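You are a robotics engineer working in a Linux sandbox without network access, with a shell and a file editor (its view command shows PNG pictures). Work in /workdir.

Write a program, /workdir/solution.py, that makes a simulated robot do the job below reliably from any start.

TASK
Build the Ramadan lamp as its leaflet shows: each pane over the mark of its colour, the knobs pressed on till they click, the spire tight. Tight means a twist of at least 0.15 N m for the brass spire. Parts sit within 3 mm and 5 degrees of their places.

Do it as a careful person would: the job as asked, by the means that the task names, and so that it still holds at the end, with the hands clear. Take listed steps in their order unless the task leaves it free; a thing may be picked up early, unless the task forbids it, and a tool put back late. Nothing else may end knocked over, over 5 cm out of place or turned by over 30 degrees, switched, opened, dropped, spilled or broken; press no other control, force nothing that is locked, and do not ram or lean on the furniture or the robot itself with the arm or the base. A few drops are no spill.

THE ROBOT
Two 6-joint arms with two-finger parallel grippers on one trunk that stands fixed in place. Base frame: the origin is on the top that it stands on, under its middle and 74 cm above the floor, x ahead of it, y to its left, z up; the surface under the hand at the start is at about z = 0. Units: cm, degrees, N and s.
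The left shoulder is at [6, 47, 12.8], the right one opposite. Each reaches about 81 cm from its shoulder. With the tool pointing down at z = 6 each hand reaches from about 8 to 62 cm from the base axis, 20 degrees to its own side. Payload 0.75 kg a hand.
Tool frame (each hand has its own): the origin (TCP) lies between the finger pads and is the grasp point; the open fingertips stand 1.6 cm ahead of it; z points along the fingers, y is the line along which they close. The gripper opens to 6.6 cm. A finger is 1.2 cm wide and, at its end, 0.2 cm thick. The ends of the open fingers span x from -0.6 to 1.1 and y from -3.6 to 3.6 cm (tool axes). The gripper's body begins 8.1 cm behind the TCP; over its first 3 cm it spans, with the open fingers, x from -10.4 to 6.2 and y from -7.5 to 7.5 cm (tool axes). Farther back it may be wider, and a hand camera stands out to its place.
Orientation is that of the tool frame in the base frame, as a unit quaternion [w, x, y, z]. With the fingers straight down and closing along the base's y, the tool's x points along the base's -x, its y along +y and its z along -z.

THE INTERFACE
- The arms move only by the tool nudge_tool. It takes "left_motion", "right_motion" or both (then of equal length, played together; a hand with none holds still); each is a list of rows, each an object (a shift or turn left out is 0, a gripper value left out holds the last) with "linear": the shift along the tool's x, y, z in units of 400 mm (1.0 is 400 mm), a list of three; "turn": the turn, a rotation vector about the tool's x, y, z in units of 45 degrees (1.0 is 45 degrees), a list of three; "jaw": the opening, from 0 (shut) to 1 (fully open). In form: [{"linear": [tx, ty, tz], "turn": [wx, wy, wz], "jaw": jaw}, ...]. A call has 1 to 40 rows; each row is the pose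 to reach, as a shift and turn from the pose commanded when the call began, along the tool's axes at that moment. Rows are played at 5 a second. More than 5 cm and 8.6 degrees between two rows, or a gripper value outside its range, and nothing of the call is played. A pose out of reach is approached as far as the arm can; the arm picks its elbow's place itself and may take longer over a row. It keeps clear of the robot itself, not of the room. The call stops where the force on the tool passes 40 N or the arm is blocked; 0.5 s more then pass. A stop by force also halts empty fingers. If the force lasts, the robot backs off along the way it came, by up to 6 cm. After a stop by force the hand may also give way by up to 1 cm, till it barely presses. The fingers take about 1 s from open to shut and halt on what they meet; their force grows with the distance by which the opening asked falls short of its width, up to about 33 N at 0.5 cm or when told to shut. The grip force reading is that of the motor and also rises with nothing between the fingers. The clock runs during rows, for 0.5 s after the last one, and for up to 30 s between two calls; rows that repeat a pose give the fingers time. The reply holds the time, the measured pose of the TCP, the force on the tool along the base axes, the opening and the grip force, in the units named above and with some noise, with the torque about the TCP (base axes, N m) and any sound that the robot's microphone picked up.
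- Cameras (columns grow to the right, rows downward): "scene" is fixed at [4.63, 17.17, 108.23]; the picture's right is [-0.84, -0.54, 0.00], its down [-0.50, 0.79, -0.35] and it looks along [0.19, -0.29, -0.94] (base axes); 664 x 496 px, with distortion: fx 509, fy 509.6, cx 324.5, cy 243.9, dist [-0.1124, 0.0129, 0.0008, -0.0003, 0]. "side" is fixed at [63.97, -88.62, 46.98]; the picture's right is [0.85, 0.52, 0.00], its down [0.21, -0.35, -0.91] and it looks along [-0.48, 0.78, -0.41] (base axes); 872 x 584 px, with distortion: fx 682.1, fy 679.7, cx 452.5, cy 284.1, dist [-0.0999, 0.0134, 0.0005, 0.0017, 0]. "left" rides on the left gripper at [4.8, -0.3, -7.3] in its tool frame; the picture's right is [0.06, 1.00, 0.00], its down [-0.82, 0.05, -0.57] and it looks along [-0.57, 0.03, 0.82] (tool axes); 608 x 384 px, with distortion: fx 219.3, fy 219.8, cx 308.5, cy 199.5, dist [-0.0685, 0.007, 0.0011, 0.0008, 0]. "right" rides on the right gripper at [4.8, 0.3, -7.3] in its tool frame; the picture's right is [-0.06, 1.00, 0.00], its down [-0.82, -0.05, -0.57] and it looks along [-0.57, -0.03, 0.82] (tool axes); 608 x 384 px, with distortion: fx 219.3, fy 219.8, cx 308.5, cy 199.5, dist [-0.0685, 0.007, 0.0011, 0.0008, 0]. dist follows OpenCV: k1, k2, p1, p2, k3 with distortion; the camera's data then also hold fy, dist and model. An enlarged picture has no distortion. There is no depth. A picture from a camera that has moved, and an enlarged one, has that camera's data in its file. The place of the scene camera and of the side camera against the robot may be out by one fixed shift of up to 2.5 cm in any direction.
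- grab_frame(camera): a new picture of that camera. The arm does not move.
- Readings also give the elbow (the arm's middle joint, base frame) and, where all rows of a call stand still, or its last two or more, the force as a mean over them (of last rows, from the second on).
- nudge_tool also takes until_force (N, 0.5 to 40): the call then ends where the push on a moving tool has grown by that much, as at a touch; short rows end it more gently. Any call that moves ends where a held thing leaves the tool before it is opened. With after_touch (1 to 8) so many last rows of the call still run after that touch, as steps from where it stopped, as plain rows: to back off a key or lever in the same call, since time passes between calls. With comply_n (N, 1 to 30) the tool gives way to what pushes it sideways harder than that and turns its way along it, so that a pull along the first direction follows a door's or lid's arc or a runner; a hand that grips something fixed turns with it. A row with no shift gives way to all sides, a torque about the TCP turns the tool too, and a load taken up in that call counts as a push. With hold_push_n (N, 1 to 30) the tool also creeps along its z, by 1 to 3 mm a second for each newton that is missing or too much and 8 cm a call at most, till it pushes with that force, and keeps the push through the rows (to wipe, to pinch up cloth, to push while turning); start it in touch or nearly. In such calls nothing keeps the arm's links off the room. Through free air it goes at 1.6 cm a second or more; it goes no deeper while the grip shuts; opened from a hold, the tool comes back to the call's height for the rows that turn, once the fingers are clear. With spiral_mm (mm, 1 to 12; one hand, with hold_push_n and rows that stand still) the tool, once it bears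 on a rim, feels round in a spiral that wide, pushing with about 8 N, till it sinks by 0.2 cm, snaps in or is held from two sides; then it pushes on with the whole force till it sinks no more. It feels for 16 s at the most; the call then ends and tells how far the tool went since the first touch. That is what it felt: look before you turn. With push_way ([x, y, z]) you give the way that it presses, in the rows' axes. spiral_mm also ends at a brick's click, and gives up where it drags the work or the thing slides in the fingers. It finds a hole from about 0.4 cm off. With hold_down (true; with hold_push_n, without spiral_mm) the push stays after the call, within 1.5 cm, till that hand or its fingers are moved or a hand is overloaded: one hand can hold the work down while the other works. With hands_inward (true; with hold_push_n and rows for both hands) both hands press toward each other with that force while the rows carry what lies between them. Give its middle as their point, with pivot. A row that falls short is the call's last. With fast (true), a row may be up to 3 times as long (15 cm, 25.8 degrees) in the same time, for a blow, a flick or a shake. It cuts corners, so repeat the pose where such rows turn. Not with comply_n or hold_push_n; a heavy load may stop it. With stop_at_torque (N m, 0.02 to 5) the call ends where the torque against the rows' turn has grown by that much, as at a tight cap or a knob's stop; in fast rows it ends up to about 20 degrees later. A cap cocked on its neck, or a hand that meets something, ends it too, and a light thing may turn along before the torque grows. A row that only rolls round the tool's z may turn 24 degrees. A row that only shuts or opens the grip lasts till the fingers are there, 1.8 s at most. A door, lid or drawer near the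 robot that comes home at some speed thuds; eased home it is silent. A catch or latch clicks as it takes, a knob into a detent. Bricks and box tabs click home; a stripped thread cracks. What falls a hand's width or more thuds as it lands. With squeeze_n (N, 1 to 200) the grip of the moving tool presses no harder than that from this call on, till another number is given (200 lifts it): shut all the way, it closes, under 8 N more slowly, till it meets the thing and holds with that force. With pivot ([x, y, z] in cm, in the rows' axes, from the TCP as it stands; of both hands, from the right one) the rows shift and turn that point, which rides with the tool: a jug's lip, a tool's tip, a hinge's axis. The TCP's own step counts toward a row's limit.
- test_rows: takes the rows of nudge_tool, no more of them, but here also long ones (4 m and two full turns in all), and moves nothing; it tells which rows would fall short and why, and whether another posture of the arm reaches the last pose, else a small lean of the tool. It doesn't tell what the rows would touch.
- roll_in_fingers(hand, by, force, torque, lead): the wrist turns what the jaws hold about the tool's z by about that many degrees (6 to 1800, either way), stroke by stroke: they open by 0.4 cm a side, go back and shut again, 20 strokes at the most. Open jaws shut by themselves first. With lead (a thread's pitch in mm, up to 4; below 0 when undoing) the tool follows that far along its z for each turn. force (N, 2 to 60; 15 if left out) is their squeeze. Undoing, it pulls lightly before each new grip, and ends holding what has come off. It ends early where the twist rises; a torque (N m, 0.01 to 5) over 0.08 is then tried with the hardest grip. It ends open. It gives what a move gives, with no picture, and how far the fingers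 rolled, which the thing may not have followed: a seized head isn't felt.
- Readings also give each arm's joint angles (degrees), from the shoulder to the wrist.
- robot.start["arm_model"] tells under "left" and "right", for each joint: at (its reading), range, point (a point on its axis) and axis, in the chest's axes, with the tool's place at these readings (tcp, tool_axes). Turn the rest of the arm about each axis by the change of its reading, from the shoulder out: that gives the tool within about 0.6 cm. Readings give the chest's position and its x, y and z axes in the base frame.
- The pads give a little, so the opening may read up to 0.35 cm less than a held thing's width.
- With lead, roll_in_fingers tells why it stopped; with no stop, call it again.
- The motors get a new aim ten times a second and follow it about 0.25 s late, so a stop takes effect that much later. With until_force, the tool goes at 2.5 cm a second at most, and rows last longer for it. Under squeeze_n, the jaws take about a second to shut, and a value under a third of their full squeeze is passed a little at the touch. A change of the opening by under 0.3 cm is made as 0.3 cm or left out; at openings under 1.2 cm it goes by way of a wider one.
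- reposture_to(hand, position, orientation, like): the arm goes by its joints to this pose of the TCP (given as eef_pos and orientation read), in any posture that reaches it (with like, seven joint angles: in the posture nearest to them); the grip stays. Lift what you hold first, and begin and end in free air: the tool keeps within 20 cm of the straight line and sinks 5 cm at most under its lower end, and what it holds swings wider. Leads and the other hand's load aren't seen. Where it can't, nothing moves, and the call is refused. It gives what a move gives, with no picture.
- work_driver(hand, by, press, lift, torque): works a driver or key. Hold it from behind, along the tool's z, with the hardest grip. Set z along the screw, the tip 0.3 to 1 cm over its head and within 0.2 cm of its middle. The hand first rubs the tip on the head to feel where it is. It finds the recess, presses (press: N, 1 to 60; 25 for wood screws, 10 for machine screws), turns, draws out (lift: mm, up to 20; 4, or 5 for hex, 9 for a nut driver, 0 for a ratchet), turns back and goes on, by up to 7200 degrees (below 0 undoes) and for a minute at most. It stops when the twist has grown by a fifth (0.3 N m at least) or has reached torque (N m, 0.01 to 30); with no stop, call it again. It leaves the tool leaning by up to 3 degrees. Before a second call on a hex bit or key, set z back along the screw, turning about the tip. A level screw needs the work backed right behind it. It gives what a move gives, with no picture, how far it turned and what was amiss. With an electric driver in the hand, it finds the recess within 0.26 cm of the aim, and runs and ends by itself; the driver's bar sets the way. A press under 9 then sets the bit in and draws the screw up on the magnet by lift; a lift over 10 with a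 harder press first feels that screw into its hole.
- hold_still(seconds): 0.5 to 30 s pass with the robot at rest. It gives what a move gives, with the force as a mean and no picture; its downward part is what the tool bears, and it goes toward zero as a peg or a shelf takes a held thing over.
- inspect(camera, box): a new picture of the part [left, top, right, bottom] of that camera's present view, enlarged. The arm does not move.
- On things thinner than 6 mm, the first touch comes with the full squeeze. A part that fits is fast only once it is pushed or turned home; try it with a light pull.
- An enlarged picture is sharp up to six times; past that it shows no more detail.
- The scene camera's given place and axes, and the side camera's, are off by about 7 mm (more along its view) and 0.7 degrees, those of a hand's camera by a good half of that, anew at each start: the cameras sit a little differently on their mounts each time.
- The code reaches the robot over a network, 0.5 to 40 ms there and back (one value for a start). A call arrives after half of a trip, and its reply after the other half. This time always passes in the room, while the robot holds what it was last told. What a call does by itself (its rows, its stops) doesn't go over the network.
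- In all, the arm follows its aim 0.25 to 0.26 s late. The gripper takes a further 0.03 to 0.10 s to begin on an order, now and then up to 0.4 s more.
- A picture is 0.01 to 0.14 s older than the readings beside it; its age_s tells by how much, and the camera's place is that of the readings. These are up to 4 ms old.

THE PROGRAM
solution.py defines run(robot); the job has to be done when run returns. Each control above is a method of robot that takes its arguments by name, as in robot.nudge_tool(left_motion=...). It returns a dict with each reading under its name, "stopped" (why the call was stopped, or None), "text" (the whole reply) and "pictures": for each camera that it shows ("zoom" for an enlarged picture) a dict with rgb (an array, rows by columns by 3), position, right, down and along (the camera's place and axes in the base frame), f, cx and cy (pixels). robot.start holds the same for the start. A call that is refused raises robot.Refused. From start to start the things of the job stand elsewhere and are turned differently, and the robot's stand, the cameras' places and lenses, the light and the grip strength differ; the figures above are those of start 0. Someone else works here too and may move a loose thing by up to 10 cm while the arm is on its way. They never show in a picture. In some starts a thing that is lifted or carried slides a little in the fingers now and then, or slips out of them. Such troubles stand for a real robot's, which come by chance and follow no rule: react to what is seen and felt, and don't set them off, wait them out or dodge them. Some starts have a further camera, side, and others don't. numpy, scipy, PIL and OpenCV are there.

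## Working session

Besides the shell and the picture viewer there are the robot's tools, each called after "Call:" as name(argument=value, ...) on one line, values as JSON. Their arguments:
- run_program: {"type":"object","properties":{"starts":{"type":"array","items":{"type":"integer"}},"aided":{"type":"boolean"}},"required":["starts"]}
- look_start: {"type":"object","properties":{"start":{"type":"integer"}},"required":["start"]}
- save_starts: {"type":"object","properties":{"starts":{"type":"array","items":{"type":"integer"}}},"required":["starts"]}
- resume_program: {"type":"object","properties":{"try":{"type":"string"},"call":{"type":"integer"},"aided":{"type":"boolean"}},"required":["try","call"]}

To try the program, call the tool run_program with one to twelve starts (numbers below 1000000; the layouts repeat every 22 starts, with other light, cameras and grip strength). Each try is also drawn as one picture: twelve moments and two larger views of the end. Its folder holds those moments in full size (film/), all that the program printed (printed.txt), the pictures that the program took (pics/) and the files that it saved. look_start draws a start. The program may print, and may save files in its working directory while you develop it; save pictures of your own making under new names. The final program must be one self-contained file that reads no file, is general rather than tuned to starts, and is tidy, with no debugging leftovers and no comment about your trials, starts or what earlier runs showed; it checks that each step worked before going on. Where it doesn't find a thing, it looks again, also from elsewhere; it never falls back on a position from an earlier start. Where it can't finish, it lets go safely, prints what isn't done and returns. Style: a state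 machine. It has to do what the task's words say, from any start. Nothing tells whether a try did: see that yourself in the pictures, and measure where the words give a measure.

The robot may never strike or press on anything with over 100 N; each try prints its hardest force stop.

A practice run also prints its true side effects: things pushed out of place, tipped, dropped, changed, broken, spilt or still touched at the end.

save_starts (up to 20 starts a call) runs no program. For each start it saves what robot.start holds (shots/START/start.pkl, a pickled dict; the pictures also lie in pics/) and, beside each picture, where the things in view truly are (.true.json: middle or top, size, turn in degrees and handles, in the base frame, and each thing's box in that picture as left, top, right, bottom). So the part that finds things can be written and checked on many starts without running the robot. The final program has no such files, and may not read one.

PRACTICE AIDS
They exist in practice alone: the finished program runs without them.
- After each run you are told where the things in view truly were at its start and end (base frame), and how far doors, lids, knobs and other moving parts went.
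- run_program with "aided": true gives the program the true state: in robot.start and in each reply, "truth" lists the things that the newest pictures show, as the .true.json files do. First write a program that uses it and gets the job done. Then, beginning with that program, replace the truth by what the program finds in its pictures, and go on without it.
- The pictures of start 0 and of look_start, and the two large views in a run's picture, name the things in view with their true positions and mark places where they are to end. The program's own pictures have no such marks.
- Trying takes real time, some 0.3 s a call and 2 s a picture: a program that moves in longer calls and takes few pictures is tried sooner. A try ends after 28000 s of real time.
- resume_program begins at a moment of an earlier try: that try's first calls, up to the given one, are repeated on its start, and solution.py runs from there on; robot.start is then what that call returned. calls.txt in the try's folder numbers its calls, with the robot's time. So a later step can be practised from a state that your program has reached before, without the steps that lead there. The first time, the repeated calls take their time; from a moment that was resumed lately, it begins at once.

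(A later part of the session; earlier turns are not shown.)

```bash
cd /workdir && cat src/a_geometry.py src/c_shapes.py src/b_arm.py
```

```text
"""Builds the Ramadan lamp: candle, panes, collar, knobs, dome, two beads and the spire.

Both arms are first calibrated on pictures of the lamp's frame and the table is surveyed. Then a
state machine takes one part after the other: it finds the part, plans a grip that suits both the
place where it lies and its seat (by way of the table if there is none), measures it in the fingers
against the lamp, feeds it in and checks the result. Lengths are in cm, angles in degrees and poses
are 4 x 4 matrices.
"""
import itertools
import re
from dataclasses import dataclass, replace
from functools import lru_cache

import cv2
import numpy as np
from scipy.spatial.transform import Rotation

cv2.setNumThreads(1)

# ---------------------------------------------------------------------------------------- geometry

X, Y, Z = 0, 1, 2
UP = np.array([0.0, 0.0, 1.0])
COS30 = np.cos(np.pi / 6)
inv = np.linalg.inv


def norm(v):
    return np.linalg.norm(v, axis=-1)


def unit(v):
    return v / (norm(v)[..., None] + 1e-12)


def wrap(angle, period=360):
    return (angle + period / 2) % period - period / 2


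def turn(axis, angle):
    """Rotations about a coordinate axis; angle may be an array."""
    a = np.radians(np.asarray(angle, float))
    i, j = (axis + 1) % 3, (axis + 2) % 3
    pose = np.zeros(a.shape + (4, 4))
    pose[..., axis, axis] = pose[..., 3, 3] = 1
    pose[..., i, i] = pose[..., j, j] = np.cos(a)
    pose[..., j, i] = np.sin(a)
    pose[..., i, j] = -np.sin(a)
    return pose


def shift(x=0.0, y=0.0, z=0.0):
    xyz = np.stack(np.broadcast_arrays(x, y, z), -1)
    pose = np.tile(np.eye(4), xyz.shape[:-1] + (1, 1))
    pose[..., :3, 3] = xyz
    return pose


def motion(six):
    """Poses from shifts and rotation vectors."""
    six = np.asarray(six, float)
    pose = shift(*np.moveaxis(six[..., :3], -1, 0))
    matrices = Rotation.from_rotvec(six[..., 3:].reshape(-1, 3), degrees=True).as_matrix()
    pose[..., :3, :3] = matrices.reshape(six.shape[:-1] + (3, 3))
    return pose


def six_of(pose):
    """The inverse of motion."""
    vectors = Rotation.from_matrix(pose[..., :3, :3].reshape(-1, 3, 3)).as_rotvec(degrees=True)
    return np.concatenate([pose[..., :3, 3], vectors.reshape(pose.shape[:-2] + (3,))], -1)


def carry(pose, points):
    """Points, given in the axes of one or many poses, in the axes that those are given in."""
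    points = np.asarray(points, float)
    if points.ndim == 1:
        return pose[..., :3, :3] @ points + pose[..., :3, 3]
    return points @ np.swapaxes(pose[..., :3, :3], -1, -2) + pose[..., None, :3, 3]


def between(first, last, shares):
    """Poses on the straight way from one pose to another."""
    return first @ motion(np.multiply.outer(shares, six_of(inv(first) @ last)))


def heading(v):
    return np.degrees(np.arctan2(v[..., 1], v[..., 0]))


def lean(pose):
    """Angle between a pose's z axis and the vertical."""
    return np.degrees(np.arccos(np.clip(pose[..., 2, 2], -1, 1)))


def grid(*axes):
    """All combinations of the given values, one array for each axis."""
    return [a.ravel() for a in np.meshgrid(*axes, indexing="ij")]


def least_squares(residuals, size, rounds=6):
    """Gauss-Newton from zero; residuals takes and gives one row for each trial."""
    x = np.zeros(size)
    trials = np.vstack([np.zeros(size), 1e-3 * np.eye(size)])
    for _ in range(rounds):
        r = residuals(x + trials)
        x = x - np.linalg.lstsq((r[1:] - r[0]).T / 1e-3, r[0], rcond=None)[0]
    return x


def note(*words, **more):
    for listener in LISTENERS:
        listener(*words, **more)


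LISTENERS = []


class Setback(Exception):
    """A step has not worked."""
from a_geometry import *

# ------------------------------------------------------------------------------------------ shapes


class Shape:
    """A body made of flat faces."""

    def __init__(self, *lofts):
        """Each loft is a stack of rings of corners, bottom first and counterclockwise."""
        corners, faces = [], []
        for rings in lofts:
            rings = np.asarray(rings, float)
            index = len(corners) + np.arange(rings[..., 0].size).reshape(rings.shape[:2])
            ahead = np.roll(index, -1, 1)
            faces += list(np.stack([index[:-1], ahead[:-1], ahead[1:], index[1:]], -1).reshape(-1, 4))
            if not np.allclose(rings[0], rings[-1]):
                faces += [index[0, ::-1], index[-1]]
            corners += list(rings.reshape(-1, 3))
        self.corners = np.array(corners)
        self.middle = (self.corners.min(0) + self.corners.max(0)) / 2
        self.radius = norm(self.corners - self.middle).max()
        self.normals = unit(np.array([np.cross(self.corners[f], self.corners[np.roll(f, -1)]).sum(0) for f in faces]))
        sides = {}
        for number, face in enumerate(faces):
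            for pair in zip(face, np.roll(face, -1)):
                sides.setdefault(tuple(sorted(pair)), []).append(number)
        self.edges = np.array(list(sides))
        self.beside = self.normals[[(s[0], s[-1]) for s in sides.values()]]  # of the faces at each edge
        self.creased = np.sum(self.beside[:, 0] * self.beside[:, 1], -1) < 0.9
        self.triangles = np.array([(f[0], a, b) for f in faces for a, b in zip(f[1:], f[2:])])
        self.skins = {}

    def skin(self, spacing):
        """Points all over the surface."""
        if spacing not in self.skins:
            points = []
            for a, b, c in self.corners[self.triangles]:
                u, v = grid(*[np.linspace(0, 1, int(2 * max(norm(side), norm(c - a)) / spacing) + 2) if long else
                              np.linspace(0, 1, int(2 * norm(side) / spacing) + 2)
                              for side, long in ((b - a, True), (c - b, False))])
                points.append(a + np.outer(u, b - a) + np.outer(u * v, c - b))
            points = np.vstack([self.corners] + points)
            self.skins[spacing] = points[np.unique(np.round(points / spacing), axis=0, return_index=True)[1]]
        return self.skins[spacing]

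    def hides(self, pose, points):
        """Which points lie behind the shape; pose and points are in a camera's axes."""
        middle, hidden = carry(pose, self.middle), np.zeros(len(points), bool)
        near = (norm(np.cross(unit(points), middle)) < self.radius) & (norm(points) > norm(middle) - self.radius)
        if near.any():
            triangles = carry(pose, self.corners)[self.triangles]
            triangles = triangles[np.linalg.det(triangles) < -1e-6]
            weights = inv(triangles.transpose(0, 2, 1)).astype(np.float32) @ points[near].T.astype(np.float32)
            hidden[near] = np.any((weights.min(1) >= 0) & (weights.sum(1) > 1 + 0.04 / norm(points[near])), 0)
        return hidden


def lathe(profile, sides=24, pose=np.eye(4)):
    angles = np.arange(sides) * 2 * np.pi / sides
    return carry(pose, [np.stack([r * np.cos(angles), r * np.sin(angles), np.full(sides, z)], 1) for r, z in profile])


def hexagon(profile):
    """A six-sided loft from distances to the flats; a corner lies on the x axis."""
    return lathe([(flat / COS30, z) for flat, z in profile], 6)


def slabs(*levels):
    """A four-sided loft from (x0, x1, y0, y1, z)."""
    return np.array([[(x0, y0, z), (x1, y0, z), (x1, y1, z), (x0, y1, z)] for x0, x1, y0, y1, z in levels], float)


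def box(x0, x1, y0, y1, z0, z1):
    return slabs((x0, x1, y0, y1, z0), (x0, x1, y0, y1, z1))


DECK, POST_TOP, PIN_TOP, PIN_CIRCLE, PANE_PLANE, WOOD_TOP = 3.6, 12.7, 14.6, 6.466, 5.6, 1.2


def frame_shape():
    lofts = [hexagon([(7.4, 0), (7.4, 0.6), (4.465, 2.2)]), hexagon([(6.7, 2.6), (6.7, DECK)]),
             lathe([(2, DECK), (2, 4.86), (1.55, 4.86), (1.55, DECK), (2, DECK)])]
    for corner in turn(Z, np.arange(0, 360, 60)):
        lofts.append(lathe([(0.25, POST_TOP), (0.25, PIN_TOP - 0.115), (0.135, PIN_TOP)], 12, corner @ shift(PIN_CIRCLE)))
        lofts.append(carry(corner @ turn(Z, 30), box(5.8, 6.05, -2.3, 2.3, DECK, 4.2)))
        for wall, rim in (((5.8, 6.1), (5.95, 6.1)), ((5.1, 5.4), (5.1, 5.25))):
            for side in (1, -1):
                rings = [[(inner, -2.3, z), (inner, -inner / 3 ** 0.5, z), (outer, -outer / 3 ** 0.5, z), (outer, -2.3, z)]
                         for (inner, outer), z in ((wall, DECK), (wall, POST_TOP - 0.42), (rim, POST_TOP))]
                lofts.append(carry(corner @ turn(Z, 30 * side), np.multiply(rings, (1, side, 1))[:, ::side]))
    return Shape(*lofts)


def bored(profile, bore, chamfer, depth):
    """A turned part with a chamfered hole in its underside."""
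    inside = [(bore, depth), (bore, chamfer - bore), (chamfer, 0)]
    return Shape(lathe(inside[2:] + profile + inside))


FRAME = frame_shape()
CANDLE = Shape(lathe([(1.3, 0), (1.5, 0.2), (1.5, 6.8), (1.3, 7), (0.2, 7), (0.4, 7.55), (0.1, 8.6)]))
PANE = Shape(box(-2.7, 2.7, -0.15, 0.15, 0, 9))
COLLAR = Shape(hexagon([(4.4, 0), (6.9, 0), (6.9, 1), (4.4, 1), (4.4, 0)]))
KNOB = bored([(0.65, 0), (0.65, 1.42), (0.1, 2.4), (0.01, 2.4)], 0.28, 0.37, 1.0)
DOME = Shape(hexagon([(4.1, 0), (4.3, 0.7)]), hexagon([(4.8, 0.7), (4.5, 2.4), (3.5, 3.8), (1.1, 5.6)]),
             lathe([(1.1, 5.6), (1.1, 7.2)]), lathe([(0.3, 7.2), (0.3, 11.6), (0.2, 11.7)], 12))
BLUE_BEAD = bored([(1, 0), (1.5, 0.6), (1.5, 1.6), (1, 2.2), (0.45, 2.2)], 0.33, 0.45, 2.08)
WHITE_BEAD = bored([(0.73, 0), (1.1, 0.46), (1.1, 1.14), (0.73, 1.6), (0.45, 1.6)], 0.33, 0.45, 1.48)
SPIRE = bored([(0.9, 0), (1.25, 0.24), (1.25, 1.24), (0.49, 1.83), (0.1, 4.02), (0.01, 4.02)], 0.3, 0.42, 1.0)
BOARD = Shape(box(-13, 13, -2.5, 2.5, 0, WOOD_TOP),
              *[lathe([(0.2, WOOD_TOP), (0.2, 2)], 8, shift(x)) for x in np.arange(-10.5, 11, 4.2)])
RACK = Shape(box(-3.6, 3.6, -12.1, 12.1, 0, WOOD_TOP),
             *[box(-3.4, 3.4, y - 0.25, y + 0.25, WOOD_TOP, 2.7) for y in np.add(*grid(np.arange(-10.5, 11, 4.2), (-0.8, 0.8)))])
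LEAFLET = Shape(slabs((0, 17, -21.3, 21.3, 0), (0, 17, -21.3, 21.3, 0.6), (15, 17, -21.3, 21.3, 38)))

PAD = np.array([0.33, 0.0, 1.55])  # the middle of the fingertips in the tool's axes
FINGER = slabs((-1.9, 1.9, 0.8, 2.75, -7.4), (-2.7, 3.0, 0.65, 2.85, -5.0), (-2.15, 2.2, 0.45, 2.5, -3.3),
               (-0.15, 0.83, 0, 0.2, PAD[2]))
FINGERS = {1: Shape(FINGER), -1: Shape((FINGER * (1, -1, 1))[:, ::-1])}
PALM = Shape(box(-2, 2, -7.5, 7.5, -10, -7.4), box(-3, 3, -7.5, 7.5, -10, -9), box(-3.8, 3, -3, 3, -20, -9),
             box(-10.6, -3.8, -2.3, 2.3, -13.5, -8.6), box(2, 6.3, -0.8, 0.8, -9.4, -7.2))


def fingers(width):
    """The two fingers as (shape, pose in the tool's axes)."""
    return [(shape, shift(y=side * width / 2)) for side, shape in FINGERS.items()]
from c_shapes import *

# -------------------------------------------------------------------------------------------- arms

ELBOW, FOREARM, HAND = (5.955, 0.0, 30.0), 30.0, 20.0
LOWEST = np.array([-170, -98, 32, -165, 14, -168])  # keeps off the stops and the singular postures
HIGHEST = np.array([170, 66, 172, 165, 121, 168])
PLAY = np.array([0.1, 0.55, 0.4, 0.1, 0.18, 0.1])  # how far friction lets each joint trail its aim
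JAW = 6.6


def links(q):
    """Poses of the elbow, the wrist and the tool against the shoulder."""
    q = np.moveaxis(np.asarray(q, float), -1, 0)
    elbow = turn(Z, q[0]) @ turn(Y, q[1]) @ shift(*ELBOW) @ turn(Y, q[2])
    wrist = elbow @ shift(z=FOREARM) @ turn(Z, q[3]) @ turn(Y, q[4])
    return elbow, wrist, wrist @ turn(Z, q[5]) @ shift(z=HAND)


def joints_for(tool):
    """Joint angles for tool poses against the shoulder; NaN where they are out of reach."""
    wrist = tool[..., :3, 3] - HAND * tool[..., :3, 2]
    upper, offset = np.hypot(ELBOW[0], ELBOW[2]), np.arctan2(ELBOW[0], ELBOW[2])
    with np.errstate(invalid="ignore"):
        bend = np.arccos((norm(wrist) ** 2 - upper ** 2 - FOREARM ** 2) / (2 * upper * FOREARM))
    q1 = heading(wrist)
    q2 = np.degrees(np.arctan2(norm(wrist[..., :2]), wrist[..., 2]) - offset
                    - np.arctan2(FOREARM * np.sin(bend), upper + FOREARM * np.cos(bend)))
    q3 = np.degrees(bend + offset)
    rest = turn(Y, -q2 - q3) @ turn(Z, -q1) @ tool
    q6 = np.degrees(np.arctan2(rest[..., 2, 1], -rest[..., 2, 0]))
    return np.stack([q1, q2, q3, heading(rest[..., :3, 2]), lean(rest), q6], -1)


def allowed(q):
    return np.all((q >= LOWEST) & (q <= HIGHEST), -1)


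def weight_on_joints(q):
    """The pattern of gravity's torque on each joint."""
    elbow, wrist, tool = links(q)
    pull = np.cross(tool[..., :3, 2], -UP)
    fore = np.sin(np.radians(q[..., 1] + q[..., 2]))
    pitch = np.sum(pull * elbow[..., :3, 1], -1)
    return np.stack([0 * fore, np.sin(np.radians(q[..., 1] + 11)) + 0.6 * fore + 0.2 * pitch,
                     fore + 0.4 * pitch, np.sum(pull * elbow[..., :3, 2], -1),
                     np.sum(pull * wrist[..., :3, 1], -1),
                     np.sum(np.cross(tool[..., :3, 0], -UP) * tool[..., :3, 2], -1)], -1)


def camera_pose(picture):
    axes = np.transpose([picture["right"], picture["down"], picture["along"]])
    pose = shift(*picture["position"])
    pose[:3, :3] = Rotation.from_matrix(axes).as_matrix()
    return pose


class Dropped(Setback):
    """The held part has left the fingers."""


class Arm:
    """One arm: where it truly is, and how to get it to a pose in spite of sag and friction."""

    def __init__(self, robot, side):
        self.robot, self.side = robot, side
        model = robot.start["arm_model"][side]
        self.shoulder = shift(*np.add(model["point"][1], np.round(robot.start["chest position"], 1)))
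        self.signs = np.ones(6)
        self.signs[[0, 3, 5]] = np.sign(model["axis"][0][2])
        self.errors = np.zeros((4, 6))  # of the shoulder, joint zeros, joint sag and camera mount
        self.read(robot.start)
        self.aim, self.way, self.lead = self.q.copy(), np.zeros(6), 0.0
        self.lens = {key: robot.start["pictures"][side][key] for key in ("f", "cx", "cy")}
        self.lens["size"] = robot.start["pictures"][side]["rgb"].shape[1::-1]
        self.mount = inv(self.as_read(self.q)) @ camera_pose(robot.start["pictures"][side])
        self.clicked = False
        self.held = None  # the part in the fingers
        self.grip = None  # its pose in the tool's axes

    def read(self, reply):
        """Takes in a reply; the rounded joint angles are refined by the tool's pose."""
        def value(name):
            return np.array(reply[f"{self.side}_{name}"], float)
        pose = shift(*value("eef_pos"))
        pose[:3, :3] = Rotation.from_quat(np.roll(value("orientation"), -1)).as_matrix()
        rough = np.delete(value("joint angles"), 2) * self.signs
        spread = np.repeat([0.008, 0.04], 3)
        self.q = rough + least_squares(
            lambda d: np.hstack([d / 0.03, six_of(inv(pose) @ self.as_read(rough + d)) / spread]), 6, 1)
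        self.width, self.force = float(value("gripper_width")), value("wrist_force")
        self.reply = reply

    def as_read(self, q):
        return self.shoulder @ links(q)[2]

    def links(self, q, errors=None):
        """True poses of the elbow, the wrist and the tool at these joint readings."""
        base, zeros, sag, _ = np.moveaxis(self.errors if errors is None else errors, -2, 0)
        return [self.shoulder @ motion(base) @ link for link in links(q + zeros + sag * weight_on_joints(q))]

    @property
    def tool(self):
        return self.links(self.q)[2]

    @property
    def bodies(self):
        """The hand as (shape, pose)."""
        tool = self.tool
        return [(PALM, tool)] + [(shape, tool @ pose) for shape, pose in fingers(self.width)]

    @property
    def eye(self):
        """True pose of the camera in the tool's axes."""
        return self.mount @ motion(self.errors[3])

    def solve(self, tool):
        """Joint readings at which the tool truly has these poses."""
        base, zeros, sag, _ = self.errors
        q = joints_for(inv(self.shoulder @ motion(base)) @ tool) - zeros
        return q - sag * weight_on_joints(q - sag * weight_on_joints(q))

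    def play(self, aims, opening=None):
        """Sends joint aims as rows of tool poses."""
        for first in range(0, len(aims), 40):
            batch = np.array(aims[first:first + 40])
            steps = six_of(inv(self.as_read(self.aim)) @ self.as_read(batch))
            rows = [{"linear": (s[:3] / 40).tolist(), "turn": (s[3:] / 45).tolist()} for s in steps]
            if opening is not None:
                rows[0]["jaw"] = float(np.clip(opening / JAW, 0, 1))
            self.read(self.robot.nudge_tool(**{f"{self.side}_motion": rows}))
            self.clicked |= bool(re.search("heard:.*(snap|click)", self.reply["text"]))
            self.aim = batch[-1]
            if self.reply["stopped"] or "out of reach" in self.reply["text"]:
                self.aim, self.way = self.q.copy(), np.zeros(6)
                cause = self.reply["stopped"] or "out of reach"
                raise (Dropped if "left the tool" in cause else Setback)(f"the {self.side} arm was stopped: {cause}")

    def follow(self, route, stride=3.5):
        """Goes through joint readings; the aim leads each joint by its friction."""
        route = np.vstack([self.q, route])
        centre = self.aim - self.q - PLAY * self.way
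        aims = [self.aim]
        for here, there in zip(route, route[1:]):
            self.way = np.where(abs(there - here) > 0.06, np.sign(there - here), self.way)
            aims += list(np.linspace(aims[-1], there + centre + PLAY * self.way, 21)[1:])
        poses = self.as_read(np.array(aims))
        steps = six_of(inv(poses[:-1]) @ poses[1:])
        effort = np.cumsum([0, *np.maximum(norm(steps[:, :3]) / stride, norm(steps[:, 3:]) / 7) + 1e-9])
        count = int(effort[-1]) + 1
        marks = np.linspace(0, effort[-1], count + 1)[1:]
        if count > 2:
            marks = np.sort([*marks, 0.3 * marks[0], marks[-1] - 0.3 * marks[0]])
        self.play(np.transpose([np.interp(marks, effort, a) for a in np.transpose(aims)]))

    def step_to(self, tool, stride=2.0):
        """Goes straight to a true pose, once."""
        start = self.tool
        count = int(norm(tool[:3, 3] - start[:3, 3]) / 2) + 1
        route = self.solve(between(start, tool, np.linspace(0, 1, count + 1)[1:]))
        if not np.isfinite(route).all() or abs(route - self.q).max() > 90:
            raise Setback(f"the {self.side} arm cannot reach on a straight way")
        self.follow(route, stride)

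    def miss(self, tool, point=(0, 0, 0)):
        """By how much a point of the tool is off the place that it has at that pose."""
        return carry(self.tool, point) - carry(tool, point)

    def settle(self, tool, within=0.1, point=(0, 0, 0), tries=6):
        for _ in range(tries):
            if norm(self.miss(tool, point)) < within:
                break
            self.step_to(tool)

    def feed(self, tool, way=UP, point=PAD, step=0.15, push=0.4, steer=True, beyond=0.0):
        """Goes to a pose from the side way, in short steps, and up to beyond past it. With steer it keeps a point
        on its line, else it leaves that to a guide. It ends where it trails its aim by push; gives the distance left."""
        self.lead = 0.0
        for _ in range(150):
            miss = self.miss(tool, point)
            left, aside = miss @ way, miss - (miss @ way) * way
            if left < 0.04 - beyond or self.lead > push or self.lead > 0.1 and self.force @ way > 6 + 22 * push:
                break
            ahead = min(step, left + beyond + 0.02) * (0.35 if steer and norm(aside) > 0.13 else 1)
            goal = shift(*0.4 * aside + (left - ahead) * way) @ tool if steer else shift(*-ahead * way) @ self.tool
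            self.step_to(goal, 1.0)
            self.lead += self.miss(goal, point) @ way
        return left

    def ease(self, way=UP):
        """Takes back the push that feed has built up."""
        if self.lead > 0.1:
            self.play([self.aim + self.solve(shift(*self.lead * way) @ self.tool) - self.solve(self.tool)])
        self.lead = 0.0

    def set_jaw(self, opening):
        if abs(opening - self.width) > 0.1:
            self.play([self.aim] * 2, opening)

    def roll(self, **options):
        """Turns what is between the fingers, stroke by stroke; gives the robot's report."""
        before = self.q
        self.read(self.robot.roll_in_fingers(hand=self.side, **options))
        self.aim, self.way = self.aim + self.q - before, np.zeros(6)
        return self.reply["text"]
```

```bash
cd /workdir && cat src/d_vision.py src/e_room.py
```

```text
from b_arm import *

# ------------------------------------------------------------------------------------------ vision


def ramp(value, low, high):
    return np.clip((value - low) / (high - low), 0, 1)


FINE = (0.12, 0.08, 0.06)  # how far edges are looked for, round by round, once a shape is nearly in place
TABLE_HUE = np.array([-0.23, 0.11], np.float32)  # logarithms of red and of blue over green


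def sample(image, pixels):
    flat = pixels.reshape(-1, pixels.shape[-2], 2).astype(np.float32)
    values = cv2.remap(image, flat, None, cv2.INTER_LINEAR, borderMode=cv2.BORDER_REPLICATE)
    return values.reshape(pixels.shape[:-1] + image.shape[2:])


class View:
    """An undistorted picture of a hand camera."""

    def __init__(self, arm, picture):
        self.arm, self.rgb = arm, picture["rgb"]
        self.focal, self.centre = picture["f"], np.array([picture["cx"], picture["cy"]])
        self.size = np.array(self.rgb.shape[1::-1])
        self.q = joints_for(inv(arm.shoulder) @ camera_pose(picture) @ inv(arm.mount))
        self.width = arm.width
        self.place()

    def place(self):
        """Puts the camera, and the fingers in front of it, where the calibration has them."""
        tool = self.arm.links(self.q)[2]
        self.pose = tool @ self.arm.eye
        self.blockers = [(shape, tool @ pose) for shape, pose in fingers(self.width)]

    def pixels(self, points):
        local = carry(inv(self.pose), points)
        return local[..., :2] / np.maximum(local[..., 2:], 0.1) * self.focal + self.centre

    def inside(self, pixels, border=3):
        return np.all((pixels >= border) & (pixels < self.size - 1 - border), -1)

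    def scale(self, point):
        """Pixels to the cm at a point."""
        return self.focal / np.maximum(carry(inv(self.pose), point)[..., 2], 1)

    def hidden(self, points, bodies):
        local, hidden = carry(inv(self.pose), points), np.zeros(len(points), bool)
        for shape, pose in bodies:
            hidden[~hidden] = shape.hides(inv(self.pose) @ pose, local[~hidden])
        return hidden

    @lru_cache(12)
    def smooth(self, sigma=0.8):
        return cv2.GaussianBlur(self.rgb.astype(np.float32), (0, 0), sigma)

    @lru_cache(12)
    def tint(self, colour):
        """How much each pixel has a colour, from 0 to 1; the table serves as the standard."""
        logs = np.log(self.smooth() + 6)
        hue, light = logs[..., ::2] - logs[..., 1:2], logs[..., 1]
        table = norm(hue[::6, ::6] - TABLE_HUE) < 0.13
        table.flat[0] |= not table.any()
        warm, cold = np.moveaxis(hue - (np.median(hue[::6, ::6][table], 0) if table.mean() > 0.05 else TABLE_HUE), -1, 0)
        light = light - np.median(light[::6, ::6][table])
        if colour == "brass":
            return ramp(warm - cold, 0.64, 1.04) * ramp(warm, 0.98, 0.78) * ramp(warm, 0.08, 0.23)
        if colour == "red":
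            return ramp(warm, 0.5, 0.75) * ramp(warm + cold, -0.1, 0.15)
        if colour == "green":
            return ramp(warm, 0.15, 0) * ramp(warm + cold, -0.2, -0.45)
        if colour == "blue":
            return ramp(cold, 0.12, 0.35)
        if colour == "table":
            return ramp(np.hypot(warm, cold), 0.24, 0.14) * ramp(light, -1.0, -0.7)
        pale = ramp(warm, 0.08, 0.18) * ramp(warm, 0.6, 0.5) * ramp(cold, -0.75, -0.55)
        if colour == "white":
            return pale * ramp(light, -0.3, 0.35)
        wood = pale * ramp(cold, -0.12, -0.22) * ramp(light, 0.75, 0.55)
        return wood if colour == "wood" else np.maximum(wood, np.maximum(self.tint("red"), self.tint("green")))

    @lru_cache(4)
    def edge_distances(self):
        """For each of eight directions, how many pixels away the nearest edge with such a normal is."""
        gx, gy = (cv2.Sobel(self.smooth(1.2), -1, *order) for order in ((1, 0), (0, 1)))
        edges = cv2.Canny(gx.astype(np.int16), gy.astype(np.int16), 8, 18, L2gradient=True) > 0
        angle = np.degrees(np.arctan2(2 * np.sum(gx * gy, -1), np.sum(gx ** 2 - gy ** 2, -1))) / 2
        return np.array([cv2.distanceTransform((~edges | (abs(wrap(angle - 22.5 * k, 180)) > 17)).astype(np.uint8), cv2.DIST_L2, 3)
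                         for k in range(8)])

    def silhouette(self, bodies):
        mask = np.zeros(self.size[::-1], np.uint8)
        for shape, pose in bodies:
            local = carry(inv(self.pose) @ pose, shape.corners)
            corners = local[shape.triangles]
            showing = (corners[..., 2].max(1) > 0.5) & (np.linalg.det(corners) < 0)
            for triangle in np.round(8 * self.pixels(carry(pose, shape.corners))).astype(np.int32)[shape.triangles[showing]]:
                cv2.fillConvexPoly(mask, triangle, 1, shift=3)
        return mask

    def uncovered(self, bodies):
        """A mask of the pixels that show neither these bodies nor the fingers."""
        return 1 - cv2.dilate(self.silhouette(self.blockers + list(bodies)), np.ones((5, 5), np.uint8))

    def edges(self, shape, pose, others, spacing, outline_only=False):
        """Points on the visible edges (in the shape's axes) and the edges' normals in the picture."""
        ends = shape.corners[shape.edges]
        facing = np.einsum("eki,ei->ek", shape.beside, carry(inv(pose), self.pose[:3, 3]) - ends[:, 0]) > 0
        chosen = facing[:, 0] != facing[:, 1]
        if not outline_only:
            chosen |= shape.creased & facing.all(1)
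        ends, outward = ends[chosen], shape.beside[chosen].sum(1)
        tips = self.pixels(carry(pose, ends))
        astray = np.any((tips.max(1) < 0) | (tips.min(1) > self.size), 1)
        lengths = np.minimum(norm(tips[:, 1] - tips[:, 0]), 2000) * ~astray
        total = np.cumsum(lengths)
        marks = np.arange(spacing / 2, lengths.sum(), spacing)
        edge = np.searchsorted(total, marks)
        along = ends[edge, 1] - ends[edge, 0]
        points = ends[edge, 1] - along * ((total[edge] - marks) / lengths[edge])[:, None]
        world = carry(pose, points)
        pixels = self.pixels(world)
        normals = unit(self.pixels(carry(pose, points + 0.001 * along)) - pixels)[:, ::-1] * (1, -1)
        normals *= np.sign(np.sum(normals * (self.pixels(carry(pose, points + 0.01 * outward[edge])) - pixels), 1))[:, None]
        keep = self.inside(pixels)
        keep[keep] = ~self.hidden(world[keep], self.blockers + list(others) + [(shape, pose)])
        if outline_only:
            beyond = np.c_[(pixels + 2 * normals - self.centre) / self.focal, np.ones(len(pixels))] * 500
            keep[keep] = ~shape.hides(inv(self.pose) @ pose, beyond[keep])
        return points[keep], normals[keep]

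    def nearest_edges(self, pixels, normals, reach):
        """How far along each normal the likeliest change of colour lies, and whether there is one."""
        pitch = max(0.5, reach / 12)
        offsets, image = np.arange(-14, 15) * pitch, self.smooth(max(0.8, round(0.7 * pitch, 1)))
        line = pixels[:, None] + normals[:, None] * offsets[:, None]
        across = (normals[:, ::-1] * (1, -1))[:, None] * 1.5 * max(pitch, 1)
        profile = sum(sample(image, line + side * across) for side in (-1, 0, 1)) / 3
        slope = norm(profile[:, 2:] - profile[:, :-2]) / (2 * pitch)
        peaks = (slope[:, 1:-1] >= slope[:, 2:]) & (slope[:, 1:-1] > slope[:, :-2])
        merit = np.sqrt(slope[:, 1:-1]) * peaks * np.exp(-0.5 * (offsets[2:-2] / (0.6 * reach)) ** 2)
        best = merit.argmax(1)
        left, top, right = (slope[np.arange(len(best)), best + k] for k in range(3))
        finer = np.clip(0.5 * (left - right) / np.minimum(left - 2 * top + right, -1e-6), -0.5, 0.5)
        return offsets[best + 2] + pitch * finer, ramp(top * max(pitch, 1), 1.0, 5.0) * peaks.any(1)


def match_outline(shape, colour, pose, views, spread, axes, others=(), blurs=(0.8, 0.4, 0.2, 0.1)):
    """Searches at random for the pose at which the outline best parts the colour from the rest.

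    spread holds the doubts in shift and turn along the given axes. Gives the pose and the mean contrast.
    """
    chance, tints = np.random.default_rng(0), [view.tint(colour) for view in views]
    for blur in np.repeat(blurs, 2):
        steps = chance.normal(size=(300, 6)) * spread * blur / blurs[0] * np.linspace(0, 1, 300)[:, None]
        moves = axes @ motion(steps) @ inv(axes)
        score, count = np.zeros(len(steps)), 0
        for view, image in zip(views, tints):
            scale = view.scale(carry(pose, shape.middle))
            points, normals = view.edges(shape, pose, others, max(2.0, shape.radius * scale / 20), True)
            if len(points):
                reach = max(1.0, blur * scale)
                image = cv2.blur(image, (2 * int(reach) + 1,) * 2)
                pixels = view.pixels(carry(moves @ pose, points))
                contrast = sample(image, pixels - normals * reach) - sample(image, pixels + normals * reach)
                score += np.sum(contrast * view.inside(pixels, 0), 1)
                count += len(points)
        pose, axes = moves[score.argmax()] @ pose, moves[score.argmax()] @ axes
    return pose, score.max() / (count + 5)


@dataclass
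class Sighting:
    """A shape in a view. The doubts with the listed numbers move it, the first one first."""
    view: View
    shape: Shape
    pose: np.ndarray
    others: list
    doubts: tuple = (0,)
    agreeing: float = 0.0  # the share of its edges that the picture bears out
    points: int = 0


def match_together(sightings, doubts, reaches=(0.3, 0.2, 0.12, 0.08, 0.06)):
    """Draws the shapes' edges onto those in the pictures; each doubt is a pair of axes and a spread along them."""
    axes, spread = np.array([d[0] for d in doubts]), np.concatenate([d[1] for d in doubts])
    x = np.zeros(len(spread))
    for reach in reaches:
        moves = axes @ motion((x + np.vstack([0 * x, 1e-3 * np.eye(len(x))])).reshape(len(x) + 1, -1, 6)) @ inv(axes)
        found = [np.zeros((0, len(x) + 5))]
        for number, sighting in enumerate(sightings):
            view, trials = sighting.view, sighting.pose
            for doubt in sighting.doubts:
                trials = moves[:, doubt] @ trials
            scale = view.scale(carry(trials[0], sighting.shape.middle))
            spacing = np.clip(sighting.shape.radius * scale / 30, 2, 8)
            points, normals = view.edges(sighting.shape, trials[0], sighting.others, spacing)
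            if len(points):
                world = carry(trials, points)
                pixels, scale = view.pixels(world), view.scale(world[0])
                offsets, strength = view.nearest_edges(pixels[0], normals, max(2.0, reach * np.median(scale)))
                slopes = np.sum((pixels[1:] - pixels[0]) * normals, -1) / 1e-3
                columns = [*slopes / scale, offsets / scale, strength, np.maximum(0.015, 0.6 / scale), max(1, len(points) / 50), number]
                found.append(np.transpose(np.broadcast_arrays(*columns)))
        slopes, (offsets, strength, noise, crowding, owner) = np.vstack(found)[:, :len(x)], np.vstack(found)[:, len(x):].T
        step = np.zeros(len(x))
        for tolerance in (0.6, 0.3, 0.2, 0.15):
            misfit = (offsets - slopes @ step) / np.maximum(tolerance * reach, noise)
            weights = strength / (1 + misfit ** 2) ** 2 / noise ** 2 / crowding
            step = np.linalg.solve(slopes.T * weights @ slopes + np.diag(spread ** -2.0), slopes.T * weights @ offsets - x / spread ** 2)
        x = x + step
    moves = axes @ motion(x.reshape(-1, 6)) @ inv(axes)
    for number, sighting in enumerate(sightings):
        for doubt in sighting.doubts:
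            sighting.pose = moves[doubt] @ sighting.pose
        sighting.points = np.sum(owner == number)
        sighting.agreeing = np.sum((strength * (abs(offsets - slopes @ step) < 2 * noise))[owner == number]) / (sighting.points + 5)


def likely_moves(sightings, axes, limits, count):
    """Different motions, within limits along the axes, that bring the shapes' edges near like edges in the pictures."""
    chance, outlines = np.random.default_rng(0), []
    for sighting in sightings:
        view, shape = sighting.view, sighting.shape
        scale = view.scale(carry(sighting.pose, shape.middle))
        points, normals = view.edges(shape, sighting.pose, sighting.others, np.clip(shape.radius * scale / 15, 2, 16))
        some = chance.permutation(len(points))[:120]
        outlines.append((view, scale, carry(sighting.pose, points[some]), np.round(heading(normals[some]) / 22.5).astype(int) % 8))
    points = np.vstack([carry(inv(axes), outline[2]) for outline in outlines] + [UP])[None]
    levers = np.r_[1, 1, 1, np.radians(norm(np.cross(np.eye(3)[:, None], points)).max(1))]
    steps = chance.uniform(-1, 1, (5000, 6)) * limits * np.linspace(0, 1, 5000)[:, None] ** 0.2
    grain = np.prod(2 * (limits * levers)[limits > 0]) ** (1 / np.sum(limits > 0)) / len(steps) ** (1 / np.sum(limits > 0))
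    for reach in np.geomspace(max(1.3 * grain, 0.12), 0.06, 4):
        moves, score = axes @ motion(steps) @ inv(axes), np.zeros(len(steps))
        for view, scale, world, direction in outlines:
            column, row = np.moveaxis(np.clip(np.round(view.pixels(carry(moves, world))), 0, view.size - 1).astype(int), -1, 0)
            score += np.exp(-(view.edge_distances()[direction, row, column] / max(reach * scale, 1.3)) ** 2).sum(1)
        ranked, best = steps[np.argsort(-score)], []
        while len(ranked) and len(best) < 20:
            best.append(ranked[0])
            ranked = ranked[norm((ranked - ranked[0]) * levers) > max(1.5 * reach, 0.25)]
        nudges = chance.normal(size=(60, 1, 6)) * np.linspace(0, 0.8 * reach, 60)[:, None, None] * (limits > 0) / np.maximum(levers, 0.01)
        steps = (best + nudges).reshape(-1, 6)
    return axes @ motion(best[:count]) @ inv(axes)


def agreeing(sightings):
    return sum(s.agreeing * s.points for s in sightings) / max(1, sum(s.points for s in sightings))


def search_edges(sightings, axes, spread, limits, count=8):
    """Gives the sightings of one shape the pose, within wide limits, at which most of its edges are borne out."""
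    trials = []
    for move in [np.eye(4), *likely_moves(sightings, axes, np.array(limits, float), count)]:
        moved = [replace(sighting, pose=move @ sighting.pose, doubts=(0,)) for sighting in sightings]
        match_together(moved, [(move @ axes, spread)], FINE)
        corners = sightings[0].shape.corners
        trials.append((agreeing(moved) - 0.03 * norm(carry(moved[0].pose, corners) - carry(sightings[0].pose, corners)).mean(), moved))
    for sighting, best in zip(sightings, max(trials, key=lambda trial: trial[0])[1]):
        sighting.pose, sighting.agreeing, sighting.points = best.pose, best.agreeing, best.points


def match_edges(shape, pose, view, spread, axes, others=()):
    """Draws one shape onto one picture; gives its pose and the share of its edges that are borne out."""
    sighting = Sighting(view, shape, pose, others)
    match_together([sighting], [(axes, spread)])
    return sighting.pose, sighting.agreeing


def overlap(shape, colour, poses, views, others=()):
    """For each pose, how well the shape's silhouette and the patch of its colour coincide, from 0 to 1."""
    common, either = np.zeros(len(poses)), np.full(len(poses), 1e-6)
    for view in views:
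        masks = [view.silhouette([(shape, pose)]) for pose in poses]
        reach = 2 * int(0.4 * view.scale(carry(poses[0], shape.middle))) + 3
        window = (cv2.dilate(np.max(masks, 0), np.ones((reach, reach), np.uint8)) & view.uncovered(others)) > 0
        tint, area = view.tint(colour)[window], view.scale(carry(poses[0], shape.middle)) ** 2
        common += [np.minimum(mask[window], tint).sum() / area for mask in masks]
        either += [np.maximum(mask[window], tint).sum() / area for mask in masks]
    return common / either


def photograph(arm, point=None, radius=0.0):
    """A picture by the arm's camera: all of its view, or enlarged round a point."""
    size = np.array(arm.lens["size"], float)
    middle, half = size / 2, size / 2
    if point is not None:
        local = carry(inv(arm.tool @ arm.eye), point)
        half = half * np.clip(arm.lens["f"] * radius / local[2] / half[1], 1 / 6, 1)
        middle = np.clip(local[:2] / local[2] * arm.lens["f"] + (arm.lens["cx"], arm.lens["cy"]), half, size - half)
    reply = arm.robot.inspect(camera=arm.side, box=[*(middle - half).tolist(), *(middle + half).tolist()])
    return View(arm, reply["pictures"]["zoom"])
from d_vision import *

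# ------------------------------------------------------------------------------- keeping clear

CELL, CORNER, CELLS = 0.2, np.array([-16.0, -76.0]), (440, 760)  # the map's rows run along x
MARGINS = (0.0, 0.2, 0.4, 0.8, 1.4, 2.2)
ROOM = 1.3  # kept round a travelling arm
ARMS_APART = 9.0
PALM_POINTS = PALM.skin(1.8)
FOREARM_POINTS = Shape(box(-2.5, 2.5, -2.5, 2.5, 8, FOREARM + 2)).skin(4.0)


def disc(radius):
    return cv2.getStructuringElement(cv2.MORPH_ELLIPSE, (2 * round(radius / CELL) + 1,) * 2)


def cells(points):
    index = np.clip(np.round((np.nan_to_num(points[..., :2]) - CORNER) / CELL).astype(int), 0, np.subtract(CELLS, 1))
    return index[..., 0], index[..., 1]


def map_points():
    """x and y of every cell of the map."""
    return np.moveaxis(np.indices(CELLS, np.float32), 0, -1) * CELL + CORNER.astype(np.float32)


def footprint(shape, pose, margin):
    """A mask of the map's cells under a shape and within a margin of it."""
    outline = cv2.convexHull(np.transpose(cells(carry(pose, shape.corners)))[:, ::-1].astype(np.int32))
    return cv2.dilate(cv2.fillConvexPoly(np.zeros(CELLS, np.uint8), outline, 1), disc(margin)) > 0


@lru_cache
def finger_points(width):
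    return np.vstack([carry(pose, shape.skin(0.6)) for shape, pose in fingers(width)])


class Obstacles:
    """A height map of all that stands on the table."""

    def __init__(self, heights, bodies=()):
        heights = heights.copy()
        for shape, pose in bodies:
            points = carry(pose, shape.skin(0.14))
            np.maximum.at(heights, cells(points), points[:, 2].astype(np.float32))
        heights[heights <= 0] = -9
        self.layers = np.stack([cv2.dilate(heights, disc(margin)) for margin in MARGINS[1:]], -1)

    def gap(self, points):
        """The least distance from each set of points to an obstacle, up to the widest margin."""
        above = np.maximum(points[..., 2:].astype(np.float32) - self.layers[cells(points)], 0)
        return np.minimum(np.hypot(above.min(-2, initial=99), MARGINS[:-1]).min(-1), MARGINS[-1])


def coarse_points(arm, q):
    """Few points that lie within 3 cm of every part of the hand and the forearm."""
    elbow, _, tool = arm.links(q)
    hand = [(0, 0, z) for z in range(0, -21, -4)] + [(0, y, z) for y in (-5, 5) for z in (-4, -9)] + [(-8, 0, -10), (4, 0, -9)]
    return np.concatenate([carry(tool, hand), carry(elbow, [(0, 0, z) for z in range(0, 30, 5)])], -2)


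def gaps(arm, q, obstacles, width):
    """At each of these joint readings, the room round the fingers and round the rest of the arm."""
    tips, body = [np.zeros(0)], [np.zeros(0)]
    for first in range(0, len(q), 200):
        elbow, _, tool = arm.links(q[first:first + 200])
        palm = carry(inv(elbow) @ tool, PALM_POINTS)
        folded = np.any((norm(palm[..., :2]) < 4.2) & (palm[..., 2] < FOREARM - 7.5), -1)
        points = np.concatenate([carry(tool, PALM_POINTS), carry(elbow, FOREARM_POINTS)], -2)
        body.append(np.minimum(obstacles.gap(points), points[..., 2].min(-1)) * ~folded)
        tips.append(obstacles.gap(carry(tool, finger_points(round(width, 1)))))
    return np.concatenate(tips), np.concatenate(body)


def off_turret(arm, tool):
    """How far the hand keeps from the arm's own turret, beyond what the robot insists on."""
    points = carry(inv(arm.shoulder) @ tool, PALM_POINTS)
    return np.hypot(norm(points[..., :2]), np.maximum(points[..., 2], 0)).min(-1) - 11


def is_clear(arm, q, obstacles, load):
    """At each of these joint readings, whether the arm and its load have room to travel over the table."""
    q = np.atleast_2d(q)
    clear = allowed(q)
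    q = q[clear]
    tool = arm.links(q)[2]
    good = (np.minimum(*gaps(arm, q, obstacles, arm.width)) >= ROOM) & (carry(tool, PAD)[:, 2] >= 3.5)
    good &= off_turret(arm, tool) > 0
    if load is not None:
        points = carry(tool, load)
        good &= (obstacles.gap(points) >= ROOM) & (points[..., 2].min(-1) >= 3)
    clear[clear] = good
    return clear


def apart(arm, q, points):
    """At each of these joint readings, how far the arm's coarse points keep from other points."""
    return norm(coarse_points(arm, q)[..., None, :] - points.reshape(-1, 3)).min((-1, -2), initial=99)


def find_route(starts, goals, clear):
    """Corners of a way in joint space on which clear holds. starts and goals hold the two ends, each followed by
    places above it; failing a way over those, two trees grow toward each other."""
    def free(a, b):
        return clear(np.linspace(a, b, int(abs(b - a).max() / 1.5) + 3)[1:-1]).all()

    start, goal, chance = starts[0], goals[0], np.random.default_rng()
    if free(start, goal):
        return [goal]
    trees = [[[ends[0]]] + [[ends[0], q] for q in ends[1:] if clear(q)[0] and free(ends[0], q)] for ends in (starts, goals)]
    for out, home in sorted(itertools.product(*trees), key=lambda pair: sum(norm(b[-1] - b[0]) for b in pair))[1:]:
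        if free(out[-1], home[-1]):
            return (out + home[::-1])[1:]
    for attempt in range(600):
        grown, waiting = trees[attempt % 2], trees[1 - attempt % 2]
        target = start + (goal - start) * chance.random() + chance.normal((0, -12, -8, 0, 0, 0), (20, 18, 18, 20, 20, 30))
        branch = min(grown, key=lambda b: norm(b[-1] - target))
        target = branch[-1] + (target - branch[-1]) * chance.choice([0.25, 1])
        if clear(target)[0] and free(branch[-1], target):
            grown.append(branch + [target])
            partner = min(waiting, key=lambda b: norm(b[-1] - target))
            if free(target, partner[-1]):
                return (grown[-1] + partner[::-1])[::1 if attempt % 2 == 0 else -1][1:]
    raise Setback("no free way for the arm")
```

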